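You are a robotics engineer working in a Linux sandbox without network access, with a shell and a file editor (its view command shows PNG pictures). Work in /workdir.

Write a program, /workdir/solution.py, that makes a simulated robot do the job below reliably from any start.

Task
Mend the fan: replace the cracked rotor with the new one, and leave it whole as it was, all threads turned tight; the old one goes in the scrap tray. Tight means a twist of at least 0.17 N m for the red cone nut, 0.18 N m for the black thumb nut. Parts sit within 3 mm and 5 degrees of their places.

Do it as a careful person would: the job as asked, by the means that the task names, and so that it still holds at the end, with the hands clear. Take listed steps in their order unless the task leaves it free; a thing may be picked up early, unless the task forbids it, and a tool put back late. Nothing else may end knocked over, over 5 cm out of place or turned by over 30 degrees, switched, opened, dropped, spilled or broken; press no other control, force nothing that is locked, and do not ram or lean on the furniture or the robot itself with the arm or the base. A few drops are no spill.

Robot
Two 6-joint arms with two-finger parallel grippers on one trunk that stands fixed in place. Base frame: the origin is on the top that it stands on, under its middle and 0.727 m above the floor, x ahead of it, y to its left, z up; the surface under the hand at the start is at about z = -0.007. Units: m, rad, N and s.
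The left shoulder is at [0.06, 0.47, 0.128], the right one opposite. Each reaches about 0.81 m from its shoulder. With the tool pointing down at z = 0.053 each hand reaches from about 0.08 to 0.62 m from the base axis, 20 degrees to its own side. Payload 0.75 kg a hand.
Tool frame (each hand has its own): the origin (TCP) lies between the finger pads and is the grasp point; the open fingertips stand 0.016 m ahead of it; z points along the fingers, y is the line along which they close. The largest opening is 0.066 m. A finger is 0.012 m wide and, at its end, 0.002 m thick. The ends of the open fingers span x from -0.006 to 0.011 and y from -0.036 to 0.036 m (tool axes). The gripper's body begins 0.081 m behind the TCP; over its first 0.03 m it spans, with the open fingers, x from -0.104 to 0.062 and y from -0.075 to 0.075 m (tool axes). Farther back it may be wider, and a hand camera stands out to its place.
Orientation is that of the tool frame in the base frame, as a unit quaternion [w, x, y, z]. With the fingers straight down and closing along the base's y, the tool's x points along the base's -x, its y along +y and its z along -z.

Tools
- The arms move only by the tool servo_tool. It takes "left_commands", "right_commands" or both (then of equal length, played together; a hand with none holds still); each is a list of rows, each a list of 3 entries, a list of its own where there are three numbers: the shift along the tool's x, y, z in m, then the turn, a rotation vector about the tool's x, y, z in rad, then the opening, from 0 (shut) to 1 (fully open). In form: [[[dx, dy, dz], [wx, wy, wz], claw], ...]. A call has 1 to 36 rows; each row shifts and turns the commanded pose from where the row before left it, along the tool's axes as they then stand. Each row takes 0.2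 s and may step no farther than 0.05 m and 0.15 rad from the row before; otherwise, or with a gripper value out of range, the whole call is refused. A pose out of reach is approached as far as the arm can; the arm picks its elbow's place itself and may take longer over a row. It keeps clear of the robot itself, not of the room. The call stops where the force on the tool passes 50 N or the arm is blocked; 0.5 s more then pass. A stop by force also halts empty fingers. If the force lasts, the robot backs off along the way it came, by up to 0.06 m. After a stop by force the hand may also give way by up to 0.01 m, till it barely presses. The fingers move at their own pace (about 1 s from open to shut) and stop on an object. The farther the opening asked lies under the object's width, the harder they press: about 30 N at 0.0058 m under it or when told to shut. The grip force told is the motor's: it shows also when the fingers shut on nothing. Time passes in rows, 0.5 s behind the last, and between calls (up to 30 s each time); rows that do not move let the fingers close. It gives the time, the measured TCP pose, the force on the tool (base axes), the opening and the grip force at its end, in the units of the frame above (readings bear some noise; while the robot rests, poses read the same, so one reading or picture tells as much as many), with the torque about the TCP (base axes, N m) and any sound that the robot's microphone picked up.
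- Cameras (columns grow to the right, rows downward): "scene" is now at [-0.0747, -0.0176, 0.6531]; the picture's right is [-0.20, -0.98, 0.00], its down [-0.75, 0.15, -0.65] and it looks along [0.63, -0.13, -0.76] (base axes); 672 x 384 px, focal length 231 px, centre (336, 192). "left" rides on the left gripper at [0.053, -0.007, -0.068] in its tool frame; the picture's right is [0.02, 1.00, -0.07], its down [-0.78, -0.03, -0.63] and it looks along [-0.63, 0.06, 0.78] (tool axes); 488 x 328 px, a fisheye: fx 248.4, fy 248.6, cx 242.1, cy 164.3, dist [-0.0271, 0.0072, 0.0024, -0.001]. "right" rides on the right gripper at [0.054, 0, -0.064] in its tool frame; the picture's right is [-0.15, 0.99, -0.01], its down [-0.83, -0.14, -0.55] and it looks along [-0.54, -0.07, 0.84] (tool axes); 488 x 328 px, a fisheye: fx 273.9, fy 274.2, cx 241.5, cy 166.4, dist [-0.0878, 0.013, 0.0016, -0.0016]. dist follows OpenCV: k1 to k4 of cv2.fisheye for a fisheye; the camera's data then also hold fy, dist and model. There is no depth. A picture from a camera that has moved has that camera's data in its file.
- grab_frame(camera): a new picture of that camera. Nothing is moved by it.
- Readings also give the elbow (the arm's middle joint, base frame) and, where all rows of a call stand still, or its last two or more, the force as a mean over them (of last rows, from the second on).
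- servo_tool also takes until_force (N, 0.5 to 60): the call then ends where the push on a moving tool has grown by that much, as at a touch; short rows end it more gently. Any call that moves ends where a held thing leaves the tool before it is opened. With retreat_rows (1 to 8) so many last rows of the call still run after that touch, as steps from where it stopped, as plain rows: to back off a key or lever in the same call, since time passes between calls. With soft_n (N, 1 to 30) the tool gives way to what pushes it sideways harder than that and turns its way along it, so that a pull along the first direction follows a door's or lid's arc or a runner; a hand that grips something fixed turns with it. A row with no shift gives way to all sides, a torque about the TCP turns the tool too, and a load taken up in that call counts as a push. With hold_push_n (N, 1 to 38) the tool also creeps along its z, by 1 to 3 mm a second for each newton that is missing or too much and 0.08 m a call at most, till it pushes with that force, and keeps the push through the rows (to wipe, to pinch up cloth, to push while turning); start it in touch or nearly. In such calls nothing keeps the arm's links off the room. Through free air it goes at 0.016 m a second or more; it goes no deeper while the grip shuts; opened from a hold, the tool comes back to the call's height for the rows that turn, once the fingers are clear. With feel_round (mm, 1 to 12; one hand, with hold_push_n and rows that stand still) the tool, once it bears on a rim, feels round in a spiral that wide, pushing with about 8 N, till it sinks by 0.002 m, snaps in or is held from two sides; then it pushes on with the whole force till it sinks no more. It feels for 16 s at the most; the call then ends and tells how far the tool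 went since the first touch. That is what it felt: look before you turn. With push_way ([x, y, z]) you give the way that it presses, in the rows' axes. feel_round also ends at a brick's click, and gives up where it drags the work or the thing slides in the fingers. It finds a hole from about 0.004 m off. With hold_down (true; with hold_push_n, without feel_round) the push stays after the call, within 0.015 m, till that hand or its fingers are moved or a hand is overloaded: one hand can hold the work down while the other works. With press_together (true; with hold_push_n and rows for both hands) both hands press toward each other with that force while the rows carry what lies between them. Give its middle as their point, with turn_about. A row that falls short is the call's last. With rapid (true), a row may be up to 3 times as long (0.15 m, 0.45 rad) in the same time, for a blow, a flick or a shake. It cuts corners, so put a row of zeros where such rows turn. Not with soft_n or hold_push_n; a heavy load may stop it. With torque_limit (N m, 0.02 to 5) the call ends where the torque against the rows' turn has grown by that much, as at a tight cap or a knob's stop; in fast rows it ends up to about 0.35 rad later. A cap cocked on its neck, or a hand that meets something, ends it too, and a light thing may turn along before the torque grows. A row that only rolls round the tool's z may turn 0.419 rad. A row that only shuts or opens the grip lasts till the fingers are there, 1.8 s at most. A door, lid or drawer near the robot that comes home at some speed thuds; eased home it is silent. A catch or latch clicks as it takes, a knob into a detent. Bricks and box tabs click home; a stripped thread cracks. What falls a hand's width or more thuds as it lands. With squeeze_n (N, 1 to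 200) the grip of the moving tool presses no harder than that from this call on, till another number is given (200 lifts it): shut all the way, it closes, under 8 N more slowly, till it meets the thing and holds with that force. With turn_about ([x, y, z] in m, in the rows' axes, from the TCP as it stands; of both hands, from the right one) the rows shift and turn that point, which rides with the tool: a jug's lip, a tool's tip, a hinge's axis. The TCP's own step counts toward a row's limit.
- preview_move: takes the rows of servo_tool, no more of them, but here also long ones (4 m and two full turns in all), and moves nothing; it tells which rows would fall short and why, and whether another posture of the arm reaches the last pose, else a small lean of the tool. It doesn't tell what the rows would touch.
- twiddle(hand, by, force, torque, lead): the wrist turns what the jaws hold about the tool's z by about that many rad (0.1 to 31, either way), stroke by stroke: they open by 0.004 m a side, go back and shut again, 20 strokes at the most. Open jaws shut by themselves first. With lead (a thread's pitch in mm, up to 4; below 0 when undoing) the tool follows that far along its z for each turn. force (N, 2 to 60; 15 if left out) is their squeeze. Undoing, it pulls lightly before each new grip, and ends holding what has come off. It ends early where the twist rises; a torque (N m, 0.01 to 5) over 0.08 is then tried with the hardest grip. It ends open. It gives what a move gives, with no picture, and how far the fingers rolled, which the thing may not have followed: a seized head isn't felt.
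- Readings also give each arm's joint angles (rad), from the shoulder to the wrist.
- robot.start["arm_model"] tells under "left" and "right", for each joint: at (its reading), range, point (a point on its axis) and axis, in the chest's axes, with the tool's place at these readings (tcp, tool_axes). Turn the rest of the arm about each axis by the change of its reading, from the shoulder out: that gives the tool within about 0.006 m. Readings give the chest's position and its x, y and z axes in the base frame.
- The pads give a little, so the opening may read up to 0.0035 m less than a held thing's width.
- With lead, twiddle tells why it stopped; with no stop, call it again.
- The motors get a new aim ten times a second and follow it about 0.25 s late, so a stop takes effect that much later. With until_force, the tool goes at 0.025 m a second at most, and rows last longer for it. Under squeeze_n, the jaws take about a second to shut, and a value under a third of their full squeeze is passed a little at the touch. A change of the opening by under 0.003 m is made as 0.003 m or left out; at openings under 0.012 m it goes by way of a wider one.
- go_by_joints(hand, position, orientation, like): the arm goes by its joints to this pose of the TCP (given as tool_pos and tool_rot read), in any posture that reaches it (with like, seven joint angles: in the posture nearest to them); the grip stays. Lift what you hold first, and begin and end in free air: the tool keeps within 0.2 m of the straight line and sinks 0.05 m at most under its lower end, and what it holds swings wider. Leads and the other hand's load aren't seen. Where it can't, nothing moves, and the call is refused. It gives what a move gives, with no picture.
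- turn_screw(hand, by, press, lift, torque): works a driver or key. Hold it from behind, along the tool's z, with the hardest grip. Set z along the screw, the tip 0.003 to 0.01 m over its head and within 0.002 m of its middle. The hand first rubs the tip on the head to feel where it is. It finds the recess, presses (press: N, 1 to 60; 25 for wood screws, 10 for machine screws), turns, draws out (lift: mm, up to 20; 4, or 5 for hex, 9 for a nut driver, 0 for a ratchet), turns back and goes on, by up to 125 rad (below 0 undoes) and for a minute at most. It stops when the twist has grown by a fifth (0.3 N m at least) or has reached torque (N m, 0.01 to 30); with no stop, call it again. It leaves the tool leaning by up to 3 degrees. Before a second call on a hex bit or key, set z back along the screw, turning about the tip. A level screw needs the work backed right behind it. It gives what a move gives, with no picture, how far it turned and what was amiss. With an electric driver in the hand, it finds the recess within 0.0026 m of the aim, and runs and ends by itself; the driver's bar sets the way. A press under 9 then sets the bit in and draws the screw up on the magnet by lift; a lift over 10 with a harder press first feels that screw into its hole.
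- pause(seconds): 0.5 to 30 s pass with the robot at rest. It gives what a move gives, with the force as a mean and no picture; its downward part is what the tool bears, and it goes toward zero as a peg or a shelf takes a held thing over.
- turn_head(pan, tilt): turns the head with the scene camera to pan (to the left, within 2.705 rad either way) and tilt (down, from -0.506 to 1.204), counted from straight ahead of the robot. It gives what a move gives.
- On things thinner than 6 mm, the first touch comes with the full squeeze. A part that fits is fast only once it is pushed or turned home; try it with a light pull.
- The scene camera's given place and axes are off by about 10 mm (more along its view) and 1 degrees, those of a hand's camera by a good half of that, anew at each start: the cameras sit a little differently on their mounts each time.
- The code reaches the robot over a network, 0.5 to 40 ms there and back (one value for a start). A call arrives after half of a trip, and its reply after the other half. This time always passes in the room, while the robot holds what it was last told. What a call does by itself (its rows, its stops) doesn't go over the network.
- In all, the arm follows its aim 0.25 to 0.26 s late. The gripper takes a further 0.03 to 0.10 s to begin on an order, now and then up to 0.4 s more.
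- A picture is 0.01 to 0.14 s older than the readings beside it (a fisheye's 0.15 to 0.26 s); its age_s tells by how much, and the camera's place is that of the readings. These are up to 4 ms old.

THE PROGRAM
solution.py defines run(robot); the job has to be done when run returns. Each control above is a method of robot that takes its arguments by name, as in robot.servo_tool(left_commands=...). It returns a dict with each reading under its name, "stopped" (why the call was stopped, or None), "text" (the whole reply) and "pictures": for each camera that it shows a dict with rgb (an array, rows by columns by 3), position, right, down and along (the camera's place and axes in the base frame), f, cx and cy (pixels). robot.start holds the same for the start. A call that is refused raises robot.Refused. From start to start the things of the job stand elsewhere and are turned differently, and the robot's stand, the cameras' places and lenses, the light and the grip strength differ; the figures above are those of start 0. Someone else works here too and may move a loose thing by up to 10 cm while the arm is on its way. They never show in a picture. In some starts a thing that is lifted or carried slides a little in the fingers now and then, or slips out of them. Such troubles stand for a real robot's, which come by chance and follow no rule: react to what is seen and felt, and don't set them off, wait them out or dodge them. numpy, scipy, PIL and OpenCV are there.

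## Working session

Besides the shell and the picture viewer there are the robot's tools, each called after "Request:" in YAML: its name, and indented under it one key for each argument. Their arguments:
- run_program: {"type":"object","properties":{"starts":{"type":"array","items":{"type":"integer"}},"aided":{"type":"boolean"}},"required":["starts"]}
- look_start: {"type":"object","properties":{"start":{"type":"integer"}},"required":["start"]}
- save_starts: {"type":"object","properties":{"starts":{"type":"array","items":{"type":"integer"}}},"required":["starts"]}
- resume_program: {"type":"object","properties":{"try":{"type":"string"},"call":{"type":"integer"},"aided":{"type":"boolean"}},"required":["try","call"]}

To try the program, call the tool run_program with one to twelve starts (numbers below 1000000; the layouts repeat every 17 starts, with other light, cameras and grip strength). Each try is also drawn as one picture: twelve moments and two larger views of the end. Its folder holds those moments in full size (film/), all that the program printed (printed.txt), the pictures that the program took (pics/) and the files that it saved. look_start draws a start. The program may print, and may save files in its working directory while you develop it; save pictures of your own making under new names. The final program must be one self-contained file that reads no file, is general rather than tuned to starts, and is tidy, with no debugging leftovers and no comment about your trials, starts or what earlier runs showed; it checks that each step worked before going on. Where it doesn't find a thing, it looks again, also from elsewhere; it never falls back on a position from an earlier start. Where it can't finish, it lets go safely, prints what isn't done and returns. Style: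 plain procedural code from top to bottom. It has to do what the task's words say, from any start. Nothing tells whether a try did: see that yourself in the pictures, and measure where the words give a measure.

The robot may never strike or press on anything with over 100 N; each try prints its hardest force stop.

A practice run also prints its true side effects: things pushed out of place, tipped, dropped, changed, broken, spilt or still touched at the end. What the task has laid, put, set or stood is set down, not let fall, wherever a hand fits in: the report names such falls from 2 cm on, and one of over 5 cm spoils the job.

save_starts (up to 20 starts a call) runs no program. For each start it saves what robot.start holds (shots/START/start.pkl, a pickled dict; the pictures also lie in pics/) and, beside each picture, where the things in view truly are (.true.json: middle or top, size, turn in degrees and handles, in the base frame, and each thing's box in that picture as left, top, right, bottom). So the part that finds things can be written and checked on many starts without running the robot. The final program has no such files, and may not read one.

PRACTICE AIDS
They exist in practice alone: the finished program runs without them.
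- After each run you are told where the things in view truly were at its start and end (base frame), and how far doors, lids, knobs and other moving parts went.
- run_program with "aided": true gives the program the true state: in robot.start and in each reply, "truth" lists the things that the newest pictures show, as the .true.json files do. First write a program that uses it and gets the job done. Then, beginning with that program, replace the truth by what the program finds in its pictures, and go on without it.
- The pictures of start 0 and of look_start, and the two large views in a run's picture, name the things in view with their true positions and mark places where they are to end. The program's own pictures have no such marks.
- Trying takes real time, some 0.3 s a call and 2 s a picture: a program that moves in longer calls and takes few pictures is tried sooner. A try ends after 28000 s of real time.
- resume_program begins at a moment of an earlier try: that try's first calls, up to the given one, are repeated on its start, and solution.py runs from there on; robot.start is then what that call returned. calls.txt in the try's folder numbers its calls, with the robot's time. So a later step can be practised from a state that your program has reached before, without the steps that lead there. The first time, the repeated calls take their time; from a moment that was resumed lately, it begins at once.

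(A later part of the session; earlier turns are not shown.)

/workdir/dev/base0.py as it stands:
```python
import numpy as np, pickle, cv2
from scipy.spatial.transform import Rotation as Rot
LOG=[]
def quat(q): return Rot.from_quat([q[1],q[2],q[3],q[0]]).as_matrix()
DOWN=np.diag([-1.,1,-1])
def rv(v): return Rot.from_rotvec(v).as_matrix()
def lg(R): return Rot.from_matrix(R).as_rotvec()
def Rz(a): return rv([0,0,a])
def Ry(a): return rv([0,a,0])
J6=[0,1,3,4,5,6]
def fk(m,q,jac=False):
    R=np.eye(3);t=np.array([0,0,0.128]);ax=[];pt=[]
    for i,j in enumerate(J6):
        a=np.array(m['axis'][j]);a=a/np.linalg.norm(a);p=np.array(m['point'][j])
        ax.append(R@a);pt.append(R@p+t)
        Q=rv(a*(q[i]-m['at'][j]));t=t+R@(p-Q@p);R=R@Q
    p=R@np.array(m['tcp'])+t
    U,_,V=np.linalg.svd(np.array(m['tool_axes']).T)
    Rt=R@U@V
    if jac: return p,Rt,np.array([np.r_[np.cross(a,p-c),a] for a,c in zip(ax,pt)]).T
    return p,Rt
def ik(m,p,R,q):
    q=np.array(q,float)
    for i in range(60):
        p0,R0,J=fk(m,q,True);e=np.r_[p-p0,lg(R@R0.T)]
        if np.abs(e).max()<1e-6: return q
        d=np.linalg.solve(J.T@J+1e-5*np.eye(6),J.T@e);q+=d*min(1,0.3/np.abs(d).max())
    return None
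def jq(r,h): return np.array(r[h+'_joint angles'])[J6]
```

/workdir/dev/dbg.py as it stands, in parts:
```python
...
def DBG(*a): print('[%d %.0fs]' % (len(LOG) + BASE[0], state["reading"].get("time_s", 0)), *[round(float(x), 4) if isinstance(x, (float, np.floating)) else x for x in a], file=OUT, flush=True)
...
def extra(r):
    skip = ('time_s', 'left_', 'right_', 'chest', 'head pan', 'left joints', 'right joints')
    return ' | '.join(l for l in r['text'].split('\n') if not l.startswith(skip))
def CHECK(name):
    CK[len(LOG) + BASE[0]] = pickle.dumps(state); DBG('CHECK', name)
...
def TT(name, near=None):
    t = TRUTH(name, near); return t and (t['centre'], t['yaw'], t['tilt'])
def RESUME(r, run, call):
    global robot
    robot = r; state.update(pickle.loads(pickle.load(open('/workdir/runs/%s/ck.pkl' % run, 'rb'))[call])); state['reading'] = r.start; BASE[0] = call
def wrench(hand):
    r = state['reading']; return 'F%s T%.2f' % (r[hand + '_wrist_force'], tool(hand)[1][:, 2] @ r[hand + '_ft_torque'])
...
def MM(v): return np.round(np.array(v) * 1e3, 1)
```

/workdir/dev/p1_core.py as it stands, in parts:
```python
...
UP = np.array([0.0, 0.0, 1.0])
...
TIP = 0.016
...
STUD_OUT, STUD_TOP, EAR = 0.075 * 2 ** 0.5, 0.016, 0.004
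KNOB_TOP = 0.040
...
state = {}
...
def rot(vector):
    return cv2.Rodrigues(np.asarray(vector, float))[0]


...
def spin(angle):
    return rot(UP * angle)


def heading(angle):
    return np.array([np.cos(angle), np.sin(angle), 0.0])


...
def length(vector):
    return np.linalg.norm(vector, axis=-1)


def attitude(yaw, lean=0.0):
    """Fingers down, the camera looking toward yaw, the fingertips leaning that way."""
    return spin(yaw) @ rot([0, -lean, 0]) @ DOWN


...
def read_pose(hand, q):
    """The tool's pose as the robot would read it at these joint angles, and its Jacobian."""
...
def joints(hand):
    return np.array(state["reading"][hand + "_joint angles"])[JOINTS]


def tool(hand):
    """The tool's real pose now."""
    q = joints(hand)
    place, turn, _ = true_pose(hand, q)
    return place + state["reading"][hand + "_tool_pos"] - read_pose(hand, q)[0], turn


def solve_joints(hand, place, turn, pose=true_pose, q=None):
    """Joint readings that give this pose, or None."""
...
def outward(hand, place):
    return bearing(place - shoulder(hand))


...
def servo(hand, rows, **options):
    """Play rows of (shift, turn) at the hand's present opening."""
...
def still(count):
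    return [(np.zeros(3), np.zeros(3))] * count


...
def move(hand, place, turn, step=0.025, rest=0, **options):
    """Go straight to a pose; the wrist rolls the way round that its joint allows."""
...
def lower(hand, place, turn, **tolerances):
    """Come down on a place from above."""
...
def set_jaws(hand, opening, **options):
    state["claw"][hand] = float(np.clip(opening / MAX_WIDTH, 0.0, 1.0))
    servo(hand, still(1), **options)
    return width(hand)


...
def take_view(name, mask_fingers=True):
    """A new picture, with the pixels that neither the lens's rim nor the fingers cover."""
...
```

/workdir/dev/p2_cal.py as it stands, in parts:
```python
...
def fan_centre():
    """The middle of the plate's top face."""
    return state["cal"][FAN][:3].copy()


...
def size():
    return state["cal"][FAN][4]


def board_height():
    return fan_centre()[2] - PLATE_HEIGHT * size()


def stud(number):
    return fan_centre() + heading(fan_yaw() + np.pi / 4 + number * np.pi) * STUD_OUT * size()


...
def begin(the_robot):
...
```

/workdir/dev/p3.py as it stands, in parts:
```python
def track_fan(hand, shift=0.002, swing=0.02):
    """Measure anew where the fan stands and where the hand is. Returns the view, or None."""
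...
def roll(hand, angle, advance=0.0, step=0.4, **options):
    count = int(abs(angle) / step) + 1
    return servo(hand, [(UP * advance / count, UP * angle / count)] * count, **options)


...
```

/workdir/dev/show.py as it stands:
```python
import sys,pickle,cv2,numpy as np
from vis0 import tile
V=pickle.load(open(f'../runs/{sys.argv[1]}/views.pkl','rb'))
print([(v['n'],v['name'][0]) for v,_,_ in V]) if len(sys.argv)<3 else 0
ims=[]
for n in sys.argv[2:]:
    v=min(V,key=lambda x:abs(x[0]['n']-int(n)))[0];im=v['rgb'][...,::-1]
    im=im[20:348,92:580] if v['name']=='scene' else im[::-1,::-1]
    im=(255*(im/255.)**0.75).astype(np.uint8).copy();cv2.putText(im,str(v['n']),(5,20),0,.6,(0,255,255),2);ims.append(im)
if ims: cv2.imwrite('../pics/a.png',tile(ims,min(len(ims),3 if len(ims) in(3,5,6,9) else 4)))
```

View /workdir/pics/a.png

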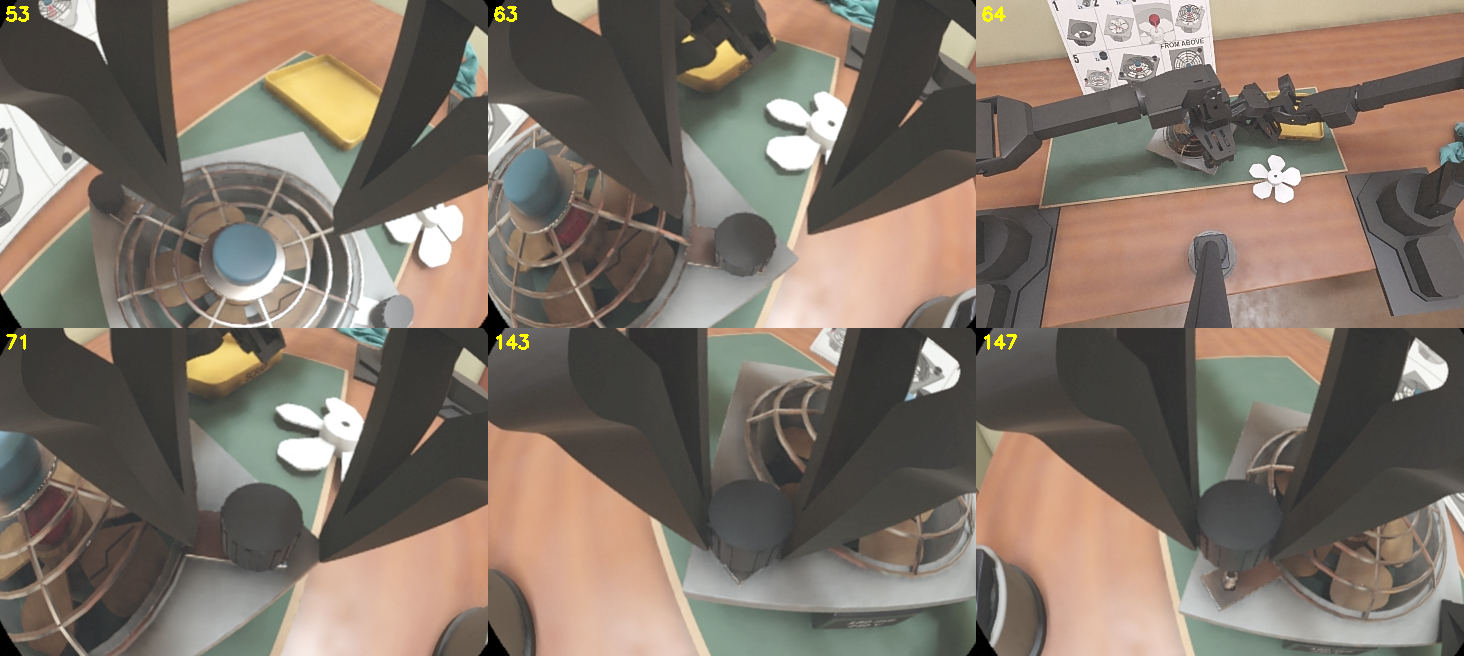

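```bash
cd /workdir/dev; cat >> p3.py <<'E'
def push_up(hand):
    return state["reading"][hand + "_wrist_force"][2]


def nudge(hand, shift, step=0.008, **options):
    count = int(length(shift) / step) + 1
    axes = read_pose(hand, joints(hand))[1]
    return servo(hand, [(axes.T @ shift / count, np.zeros(3))] * count, **options)


def touch_down(hand, force=4.0):
    for _ in range(8):
        nudge(hand, -UP * 0.004)
        DBG("touch", MM(tool(hand)[0]), wrench(hand))
        if push_up(hand) > force:
            break


E
cat > x4.py <<'E'
def put(h,xy,z,name,R=None):
    p=np.r_[xy,board_height()+z];R=attitude(outward(h,p)) if R is None else R
    a=tool(h)[0];move(h,np.r_[a[:2],0.165],tool(h)[1]);move(h,np.r_[xy,0.165],R);move(h,p+UP*0.03,R,rest=2);take_view(h);move(h,p,R,step=0.006);touch_down(h)
    nudge(h,UP*0.006);DBG('unl',MM(tool(h)[0]-p),wrench(h));set_jaws(h,0.045);DBG('open',MM(tool(h)[0]-p));move(h,p+UP*0.04,R,rest=2);take_view(h);DBG(p,TT(name,p))
    move(h,np.r_[xy,0.165],R)
def run(r):
    RESUME(r,'007_start9',147);h='left';k=size()
    put(h,[0.22,0.22],0.02,'black thumb nut')
    n=max((0,1),key=lambda i:stud(i)[0])
    up=UP*(EAR*size()+0.004+TIP);R=attitude(outward(h,stud(n)))
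    set_jaws(h,0.04);move(h,stud(n)+up+UP*0.07,R);move(h,stud(n)+up+UP*0.04,R,rest=2);track_fan(h);DBG(TT('exhaust fan frame'))
    p=stud(n)+up;R=spin(-2.85)@R;move(h,p+UP*0.035,R)
    lower(h,p,R);DBG(MM(tool(h)[0]-p))
    for i in range(10):
        w=set_jaws(h,0);r=roll(h,-5.7,-0.0009);DBG('turned',w,MM(tool(h)[0]-p),wrench(h),extra(r))
        if i>=7:
            r=nudge(h,UP*0.014);DBG('pull',MM(tool(h)[0]-p),wrench(h),extra(r))
            if push_up(h)>-6: break
            nudge(h,-UP*0.014)
        set_jaws(h,0.036);r=roll(h,5.7)
    put(h,[0.22,0.28],0.02,'black thumb nut')
    CHECK('nuts off')
    up=UP*(KNOB_TOP*size()+0.003);R=attitude(outward(h,fan_centre()))
    move(h,fan_centre()+up+UP*0.05,R,rest=2);track_fan(h);DBG(TT('exhaust fan frame'),TT('wire guard'))
    lower(h,fan_centre()+up,R);DBG('knob',MM(tool(h)[0]-fan_centre()-up),set_jaws(h,0))
    for i in range(4): move(h,fan_centre()+up+UP*0.01*(i+1),R,step=0.005);DBG(MM(tool(h)[0]-fan_centre()-up),wrench(h))
    servo(h,still(2));track_fan(h);DBG(TT('exhaust fan frame'),TT('wire guard'))
    CHECK('guard up')
    put(h,[0.35,0.27],up[2],'wire guard',spin(0.9)@R)
    up=UP*(-0.013*k+0.005+TIP);R=attitude(outward(h,fan_centre()))
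    move(h,np.r_[fan_centre()[:2],0.165],R,rest=2);track_fan(h);move(h,fan_centre()+up+UP*0.04,R,rest=2);track_fan(h)
    p=fan_centre()+up;lower(h,p,R);take_view(h);DBG(MM(tool(h)[0]-p),set_jaws(h,0),TT('red cone nut'),TT('cracked rotor'),TT('exhaust fan frame'))
    CHECK('at red')
    for a in(-.1,-.1,-.1,-.1,.4,.1,.1,.1,.1,.1):
        roll(h,a);take_view(h);DBG(a,joints(h)[5],wrench(h),extra(state['reading']),TT('red cone nut'),TT('cracked rotor'),TT('exhaust fan frame'))
E
cat p1_core.py p2_cal.py p3.py x4.py dbg.py > ../solution.py
```

```text
(no output)
```

Request:
resume_program:
  try: "007_start9"
  call: 147
  aided: true

```text
start 9: the program ran to its end; ended at 341 s after 123 calls; force stops 0; side effects: vent frame is still touched; vent cone is still touched; picture: runs/008_start9/film.png
truly, at the start (base frame, m): exhaust fan frame middle [0.352, 0.068, 0.043], turned -34.0 degrees; new rotor middle [0.172, -0.177, 0.014], turned -88.0 degrees; wire guard middle [0.352, 0.068, 0.087], turned -34.0 degrees; red cone nut middle [0.352, 0.068, 0.067], turned -34.0 degrees; black thumb nut middle [0.253, 0.048, 0.08], turned -34.0 degrees; black thumb nut middle [0.451, 0.088, 0.08], turned -34.0 degrees; cracked rotor middle [0.354, 0.067, 0.044], turned -34.0 degrees; scrap tray top [0.359, -0.265, 0.006], turned 80.0 degrees; scrap tray middle [0.359, -0.265, 0.013], turned -100.0 degrees; fan repair board middle [0.313, 0.024, -0.002], turned -88.0 degrees; exhaust fan leaflet middle [0.594, 0.144, 0.12], turned -85.0 degrees
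truly, at the end (base frame, m): exhaust fan frame middle [0.303, 0.019, 0.043], turned -35.0 degrees; new rotor middle [0.172, -0.177, 0.014], turned -88.0 degrees; wire guard middle [0.352, 0.267, 0.021], turned 23.0 degrees; red cone nut middle [0.303, 0.019, 0.067], turned -35.0 degrees; black thumb nut middle [0.218, 0.221, 0.01], turned -99.0 degrees; black thumb nut middle [0.221, 0.278, 0.01], turned -105.0 degrees; cracked rotor middle [0.305, 0.018, 0.044], turned -34.0 degrees; scrap tray top [0.359, -0.265, 0.006], turned 80.0 degrees; fan repair board middle [0.312, 0.025, -0.002], turned -88.0 degrees; scrap tray middle [0.359, -0.265, 0.013], turned -100.0 degrees; exhaust fan leaflet middle [0.594, 0.144, 0.12], turned -85.0 degrees
```

```bash
cd /workdir; cat $(ls -d runs/* | tail -1)/dbg.txt | tr -s ' '
```

```text
[153 189s] touch [219.4 220.3 19.7] F[0.4, 0.0, 2.1] T-0.05
[154 190s] touch [219.4 220.1 19.3] F[-2.4, 2.6, 16.2] T-0.02
[155 190s] unl [-0.6 0.2 -3.4] F[1.9, -1.6, 0.7] T-0.06
[156 192s] open [-2.1 2.3 -3.4]
[158 193s] [0.22 0.22 0.0228] ([0.218, 0.221, 0.01], -99.0, 0)
[163 199s] track left 0.8788 29.0 1.0 [ 0.3 1. -0.1 -18.2 0.2] [-0.2 -0.1 0. ]
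[163 199s] ([0.296, 0.015, 0.043], -29.0, 0)
[174 212s] [-3.2 0.4 -4.3]
[176 217s] turned 0.0226 [-0.8 3.9 -2.3] F[1.6, -2.1, -1.8] T0.09 
[180 226s] turned 0.0226 [0.3 1.2 3.4] F[7.0, -7.6, -0.4] T0.12 
[184 235s] turned 0.0226 [-0. 1.9 5.2] F[-0.1, 1.4, -2.4] T0.07 
[188 244s] turned 0.0227 [-0.3 2.5 6.9] F[-0.6, 1.6, -0.4] T0.09 
[192 253s] turned 0.0227 [-0.6 2.8 8.6] F[0.8, 0.6, -1.5] T0.06 
[196 262s] turned 0.0227 [-0.6 3. 10.3] F[1.0, -0.2, 0.4] T0.08 
[200 271s] turned 0.0221 [-0. 1.5 12.9] F[2.6, -1.8, -0.1] T0.08 
[204 280s] turned 0.0222 [-0.2 1.1 16.4] F[4.6, -4.8, 0.3] T0.08 
[205 281s] pull [-0.7 1.9 27.4] F[-3.1, 3.2, -1.7] T0.08 
[211 291s] touch [220.7 279.4 29.3] F[-8.2, 8.7, 40.7] T0.09
[212 292s] unl [ 0.7 -0.6 6.7] F[-3.2, 3.3, 20.3] T0.00
[213 294s] open [ 0.7 -0.6 7. ]
[215 295s] [0.22 0.28 0.0227] ([0.221, 0.278, 0.01], -105.0, 0)
[216 297s] CHECK nuts off
[218 300s] track left 0.9125 73.0 0.6897 [ 0.1 1. 0. 9.3 -0.3] [-0.1 0.3 0.1]
[218 300s] ([0.296, 0.017, 0.043], -29.0, 0) ([0.296, 0.017, 0.087], -29.0, 0)
[223 305s] knob [-0.5 0.4 -0. ] 0.0293
[224 306s] [-1.5 1.5 2.2] F[-3.1, 6.0, -4.0] T0.08
[225 308s] [-0.9 0.3 15.8] F[-2.0, 4.9, -3.7] T0.07
[226 309s] [-0.6 -0.5 23.3] F[1.9, -4.3, -3.3] T-0.02
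[227 310s] [-0.7 0.2 37.9] F[0.7, -0.9, -4.7] T0.10
[229 311s] track left 0.6438 47.0 0.6739 [0.2 0.5 0. 2.6 0. ] [ 0.1 -0.1 0.2]
[229 311s] ([0.296, 0.017, 0.043], -29.0, 0) ([0.295, 0.016, 0.127], -28.0, 1)
[229 311s] CHECK guard up
[235 319s] touch [351.3 267.8 41.8] F[0.3, 0.2, 3.4] T0.09
[236 320s] touch [351.3 267.8 41.7] F[-3.7, 2.7, 13.3] T0.08
[237 321s] unl [ 1. -2.1 -2.1] F[-1.4, 1.2, 2.2] T0.02
[238 322s] open [ 1.2 -1.4 -2.2]
[240 323s] [0.35 0.27 0.044] ([0.352, 0.267, 0.021], 23.0, 0)
[243 327s] track left 0.8987 71.0 0.7119 [-0.1 0.4 0. 0.5 -0. ] [0. 0.2 0. ]
[245 329s] track left 0.9167 66.0 0.625 [ 0.3 -0.1 -0. 0.1 0.1] [0.3 0. 0.1]
[250 333s] [0.2 0.2 0.6] 0.0273 ([0.296, 0.017, 0.067], -29.0, 0) ([0.299, 0.016, 0.044], -29.0, 0) ([0.296, 0.017, 0.043], -29.0, 0)
[250 333s] CHECK at red
[252 334s] -0.1 0.049 F[0.7, -0.1, 3.1] T0.33 ([0.296, 0.017, 0.067], -24.0, 0) ([0.299, 0.016, 0.044], -29.0, 0) ([0.296, 0.017, 0.043], -29.0, 0)
[254 335s] -0.1 0.145 F[2.7, -3.2, 6.3] T0.26 ([0.296, 0.017, 0.067], -18.0, 0) ([0.299, 0.016, 0.044], -29.0, 0) ([0.296, 0.017, 0.043], -29.0, 0)
[256 336s] -0.1 0.248 F[-1.6, 4.1, 3.9] T0.21 ([0.296, 0.017, 0.067], -13.0, 0) ([0.299, 0.016, 0.044], -29.0, 0) ([0.296, 0.017, 0.043], -29.0, 0)
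[258 336s] -0.1 0.347 F[1.4, -0.1, 5.3] T0.16 ([0.296, 0.017, 0.067], -7.0, 0) ([0.299, 0.016, 0.044], -29.0, 0) ([0.296, 0.017, 0.043], -29.0, 0)
[260 337s] 0.4 -0.017 F[1.1, -2.4, 1.4] T-0.33 ([0.296, 0.017, 0.067], -28.0, 0) ([0.299, 0.016, 0.044], -29.0, 0) ([0.296, 0.017, 0.043], -29.0, 0)
[262 338s] 0.1 -0.112 F[-1.0, 0.1, 3.0] T-0.50 ([0.296, 0.017, 0.067], -29.0, 0) ([0.299, 0.016, 0.044], -29.0, 0) ([0.296, 0.017, 0.043], -29.0, 0)
[264 339s] 0.1 -0.216 F[-1.5, 1.5, 6.3] T-0.44 ([0.296, 0.017, 0.067], -29.0, 0) ([0.299, 0.016, 0.044], -29.0, 0) ([0.296, 0.017, 0.043], -29.0, 0)
[266 339s] 0.1 -0.307 F[-3.4, 5.5, 7.7] T-0.70 ([0.296, 0.017, 0.067], -29.0, 0) ([0.299, 0.016, 0.044], -29.0, 0) ([0.296, 0.017, 0.043], -29.0, 0)
[268 340s] 0.1 -0.389 F[-2.7, 5.5, 6.0] T-1.26 ([0.299, 0.018, 0.067], -31.0, 0) ([0.301, 0.017, 0.044], -31.0, 0) ([0.299, 0.018, 0.043], -31.0, 0)
[270 341s] 0.1 -0.494 F[-0.3, 5.5, 7.3] T-1.36 ([0.303, 0.019, 0.067], -35.0, 0) ([0.305, 0.018, 0.044], -34.0, 0) ([0.303, 0.019, 0.043], -35.0, 0)
[270 341s] real 504 cpu 2
```

```bash
cd /workdir/dev; cat > lib.py <<'E'
import pickle,sys,os,glob
src=''.join(open(f).read() for f in os.environ.get('PARTS','p1_core.py p2_cal.py').split())
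exec(src)
from vis0 import dots,tile
np.set_printoptions(precision=1,suppress=True,linewidth=200,legacy='1.25')
def DBG(*a): print(*a)
def MM(v): return np.round(np.array(v)*1e3,1)
def load_views(run): return pickle.load(open(f'../runs/{run}/views.pkl','rb'))
def use(entry):
    v,st,rd=entry;state.update(pickle.loads(st));state['reading']=rd
    return dict(v,image=v['rgb'].astype(np.float32),clear=v['clear'].astype(np.float32))
def pick_view(V,n): return use(min(V,key=lambda x:abs(x[0]['n']-n)))
E
cat > an7.py <<'E'
from lib import *
class Rb: start=pickle.load(open('../shots/9/start.pkl','rb'))
begin(Rb);h='left'
L=pickle.load(open('../runs/007_start9/log.pkl','rb'))+pickle.load(open('../runs/008_start9/log.pkl','rb'))
p,R,_=read_pose(h,joints(h))
for i,(n,k,r) in enumerate(L):
    if h+'_commands' in k:
        p0=p
        for s,w,g in k[h+'_commands']: p=p+R@s;R=R@rot(w)
        state['reading']=r;q=joints(h);qc=solve_joints(h,p,R,read_pose,q);o=heading(outward(h,p));B=np.array([o,np.cross(UP,o),UP])
        if 36<i<43 or 60<i<74 or 147<i<192 or 216<i<236: print(i+1,'d',MM(B@(p-p0)).round(0),'lag',MM(B@(r[h+'_tool_pos']-p)),MM(q-qc).round(0) if qc is not None else 0,'F',B@r[h+'_wrist_force'],round(q[2],2))
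E
python3 an7.py | tr -s ' ' | sed 's/\. / /g'
```

```text
39 d [ 0 -4 -28.] lag [1.1 2.6 5.7] [ -3 -5 -11 -6 10 -3.] F [ 1.6 -0 2.5] 1.18
40 d [ 0 -1 -12.] lag [0.3 2.6 6.1] [ -1 -10 -3 -8 2 1.] F [ 2.3 -0.3 2.6] 1.21
41 d [ 1 0 -4.] lag [-0.2 1.7 5 ] [ -0 -10 -2 -6 3 4.] F [-0.1 0.4 1.3] 1.21
42 d [0 0 0.] lag [1 2.3 4.8] [ -2 -10 -2 -6 -2 4.] F [1.9 0.1 2.5] 1.21
43 d [ 22 -59 1.] lag [-5.5 33.6 3.7] [-55 -11 5 -26 17 -16.] F [-14.9 6.5 1.2] 1.09
62 d [ 1 -101 -34.] lag [ 0.5 1.8 -8.9] [ 1 22 -9 -10 8 10.] F [9.5 0.6 0.6] 1.09
65 d [ -3 -2 -20.] lag [ 0.3 3.6 -8.7] [ -1 23 -10 -14 7 12.] F [10.5 1 0.8] 1.18
66 d [-0 -2 -7.] lag [ 0.4 3.9 -7.8] [ -3 17 -3 -12 -1 10.] F [ 5.9 0.6 -0.3] 1.21
67 d [-0 -0 -5.] lag [ 0.8 4 -2.9] [-4 9 -7 -9 3 6.] F [ 2.9 -0.7 0.2] 1.21
68 d [-0 -0 -6.] lag [1.6 3 2.5] [ -3 4 -15 -7 9 4.] F [2.6 0.5 2.3] 1.21
69 d [-1 1 -5.] lag [1.8 2 2.3] [-2 -2 -5 -6 0 1.] F [ 2.1 -0.3 1.9] 1.23
70 d [-0 1 0.] lag [1.8 1.8 2.1] [-0 -4 -0 -8 -7 -0.] F [ 1.3 -0.4 1.6] 1.23
72 d [0 0 0.] lag [-0.5 2.2 1 ] [-0 -1 -2 -9 4 14.] F [-1.6 0.5 0.4] 1.23
73 d [0 0 0.] lag [0.3 0.4 0.9] [ 3 -1 -2 -9 -0 9.] F [-1.3 -1 1.5] 1.23
74 d [0 0 0.] lag [0.4 0.4 0.9] [ 3 -1 -2 -11 -0 -11.] F [ 1.2 -0.2 2.2] 1.23
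149 d [-182 138 -7.] lag [ 1.5 0.4 -0 ] [ 0 6 -6 1 1 -0.] F [ 5 -1 0.9] 1.97
150 d [ -2 2 -120.] lag [2.4 1.6 4.7] [ -1 -15 -2 -4 -2 5.] F [-0.1 0.8 2.5] 2.22
152 d [ -2 -1 -35.] lag [2.5 1.5 6 ] [ -2 -15 -6 -4 5 1.] F [ 1.5 -0.1 2 ] 2.25
153 d [-0 -0 -4.] lag [2.5 1.4 5.6] [ -2 -15 -4 -4 6 2.] F [0.2 0.3 2.1] 2.26
154 d [-0 -0 -4.] lag [2.8 1.3 9.2] [ -2 -26 -9 -4 17 0.] F [-3.5 -0.6 16.2] 2.26
155 d [0 0 6.] lag [2.6 1.4 3.3] [ -2 -10 -2 -3 -5 -1.] F [2.4 0.8 0.7] 2.26
156 d [0 0 0.] lag [0 1.2 3.3] [ -2 -10 -2 -3 8 -1.] F [-1.3 0.2 -0.1] 2.26
157 d [ 3 0 44.] lag [-5.6 1.1 -3.6] [ 1 -0 16 -8 0 5.] F [ 0.3 0.4 -4.2] 2.22
159 d [ 3 0 110.] lag [-3.7 0.3 -4.1] [ 4 2 12 -5 2 3.] F [ 0.7 -1.1 -3.5] 1.98
160 d [0 0 0.] lag [-3.7 0.6 -3.5] [ 4 0 12 -7 4 3.] F [ 1.3 -0.4 -2 ] 1.98
161 d [244 30 0.] lag [-1.4 -2.2 -0.5] [ 6 -2 4 -4 3 -8.] F [-11.4 -0.6 -3.5] 0.62
162 d [ -2 2 -37.] lag [ 1.7 -3.1 -8.7] [ 5 33 -32 1 20 -4.] F [14 0 2.1] 0.77
164 d [-2 2 3.] lag [-0.7 -2.4 -9.1] [ 6 21 -5 -5 8 10.] F [-1.8 -1.4 -2 ] 0.84
165 d [ 3 -1 -22.] lag [ 2.3 -2.3 4.6] [ 5 9 -32 -2 19 6.] F [2.8 0.3 2.5] 0.87
166 d [ -4 -0 -21.] lag [ 3 -2.2 6.9] [ 4 -1 -22 1 8 3.] F [1.2 0.4 2.1] 0.92
167 d [-1 -0 -6.] lag [ 2.3 -1.3 6.5] [ 2 -2 -16 -1 6 -0.] F [ 1.8 -0.4 2.4] 0.93
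168 d [ 1 -1 -0.] lag [ 1.5 -0 5.6] [ 1 -4 -10 -2 6 -3.] F [-0.5 -0.8 2.2] 0.93
169 d [ 1 -1 0.] lag [0.3 0.9 2.2] [-1 1 -8 -3 9 -6.] F [-8.5 0.5 -1 ] 0.93
170 d [ 1 -1 4.] lag [-0.5 1.7 1.7] [ -2 6 -17 -4 19 -1.] F [-10.2 -0.9 -1.6] 0.91
171 d [ 1 -1 0.] lag [1.6 2.4 0.6] [ -3 9 -17 -3 9 0.] F [5.6 0.3 1.5] 0.92
172 d [-2 -1 0.] lag [ 1.8 2.7 -4.2] [ -3 18 -19 -3 8 1.] F [8.5 0.2 1.2] 0.93
173 d [-0 -0 6.] lag [ 0.9 1 -9.9] [ 1 24 -10 -4 3 2.] F [ 5.6 1 -2.8] 0.93
174 d [1 2 6.] lag [ -1.3 -1.3 -14.2] [ 4 26 -2 -1 2 5.] F [ 3.6 -0.1 -2.3] 0.92
175 d [0 0 0.] lag [ -1.5 0.1 -13.7] [ 2 26 -4 -2 7 5.] F [-1.4 -0.2 0.8] 0.92
176 d [-0 0 1.] lag [ -2.6 2.7 -13.1] [ -3 26 -4 -2 14 -12.] F [ 2.6 -0 -1.8] 0.92
177 d [0 0 0.] lag [-1.4 2.7 -9.6] [-3 21 -4 -2 10 -4.] F [-2.3 -0.6 -3 ] 0.92
178 d [0 0 0.] lag [-1.2 1.5 -7.9] [ -2 20 -10 -2 14 13.] F [-1.2 -0.1 -1.3] 0.92
179 d [0 0 0.] lag [ 0.2 2 -8.1] [ -2 20 -10 -2 6 5.] F [ 0.9 -0.1 0 ] 0.92
180 d [-0 0 1.] lag [ 0.2 1.8 -8.3] [ -2 19 -7 -2 4 -14.] F [10.3 0.8 -0.4] 0.92
181 d [0 0 0.] lag [-0.5 1.8 -7.9] [-2 19 -7 -2 9 -4.] F [ 4.7 1.3 -1.2] 0.92
182 d [0 0 0.] lag [-1.3 2 -7.3] [-2 19 -9 -2 15 15.] F [ 2.5 0.2 -1.1] 0.91
183 d [0 0 0.] lag [ 0.1 1.5 -7.6] [-2 19 -9 -4 9 6.] F [8.4 1.6 1 ] 0.91
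184 d [-0 0 1.] lag [-0.5 2 -7.4] [ -2 19 -8 -2 8 -16.] F [-1.2 0.8 -2.4] 0.91
185 d [0 0 0.] lag [-1.5 2 -7.3] [-2 19 -8 -2 15 -7.] F [-5 0.1 -2.7] 0.91
186 d [0 0 0.] lag [-0.7 1.8 -6.8] [ -2 19 -12 -4 12 12.] F [6.5 1.3 0.4] 0.91
187 d [0 0 0.] lag [-1 1.2 -6.7] [ -2 19 -12 -4 13 5.] F [-0.3 -0.1 0.1] 0.91
188 d [-0 0 1.] lag [-1.2 2.1 -6.6] [ -2 17 -9 -2 14 -12.] F [-1.6 0.5 -0.4] 0.91
189 d [0 0 0.] lag [-0.8 2.1 -6.6] [-2 17 -9 -2 12 -2.] F [ 0.9 -0.2 -1.5] 0.91
190 d [0 0 0.] lag [-0.4 1.8 -5.8] [ -2 17 -13 -2 14 13.] F [ 5.8 0.1 -0.4] 0.9
191 d [0 0 0.] lag [-1 1.3 -5.9] [ -2 17 -13 -2 17 6.] F [-0.2 -0.3 0.5] 0.9
192 d [-0 0 1.] lag [-1.6 2 -5.8] [ -2 15 -10 -2 16 -16.] F [ 0 1 -1.5] 0.9
219 d [ 0 -3 -48.] lag [ 1 3.2 10.8] [ -2 -8 -23 -10 21 9.] F [ 2.1 -0.1 3.4] 1.07
220 d [ -4 -1 -12.] lag [ 1.3 3.3 10.8] [ -3 -8 -21 -8 18 5.] F [ 0.7 -0.2 2.7] 1.11
221 d [-0 -0 -4.] lag [0.8 2.8 9.9] [ -4 -10 -17 -5 18 0.] F [ 0.7 -0.5 2.1] 1.12
222 d [ 1 1 -0.] lag [0.2 2.5 9.8] [ -3 -12 -14 -4 18 -2.] F [1.6 0.1 3.2] 1.12
223 d [0 0 0.] lag [-0.1 2.8 8.8] [ -3 -10 -14 -5 18 0.] F [-4.6 -0.2 0.7] 1.12
224 d [ 1 0 11.] lag [-2.1 2.1 1 ] [-1 -1 -0 -7 10 -0.] F [-6.8 -0 -4 ] 1.11
225 d [ 2 1 18.] lag [-2.6 1.3 -3.2] [ 1 10 -8 -9 22 -1.] F [-5.3 0.5 -3.7] 1.06
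226 d [ 0 1 14.] lag [-2 0.5 -9.9] [ 4 24 -8 -9 17 -1.] F [ 4.7 -0.3 -3.3] 1.04
227 d [-1 1 17.] lag [ -1.9 -0.2 -12 ] [ 5 28 -6 -9 20 -3.] F [ 1.1 0.2 -4.7] 1.0
228 d [0 0 0.] lag [ -1.8 -0.2 -11.5] [ 5 26 -6 -9 20 -1.] F [ 1.9 0 -4.3] 1.0
230 d [-1 0 17.] lag [ -1.8 -0.5 -11.4] [ 6 25 -5 -9 19 -1.] F [-0.3 -0.2 -5.4] 0.95
231 d [-100 236 -10.] lag [1.5 0.7 0.4] [ -2 11 -17 2 16 -14.] F [ 6.7 -0.1 -0.7] 1.78
232 d [ -1 1 -94.] lag [-0.4 2.1 8.9] [ -9 -21 -5 6 15 -11.] F [0.7 0.4 0.2] 1.98
234 d [ 1 -1 -39.] lag [2 1.1 9.8] [ -5 -24 -5 6 11 -7.] F [1.2 0.7 1 ] 2.01
235 d [-0 0 -4.] lag [ 2.5 0.9 10.8] [ -5 -25 -8 4 14 -7.] F [0.1 0.3 3.4] 2.01
236 d [-0 0 -4.] lag [ 2.5 0.8 14.7] [ -5 -33 -13 4 27 -6.] F [-4.6 0.1 13.3] 2.01
```

```bash
cd /workdir/dev; python3 show.py 008_start9 158 215 229 233 240 243 245 250
```

```text
(no output)
```

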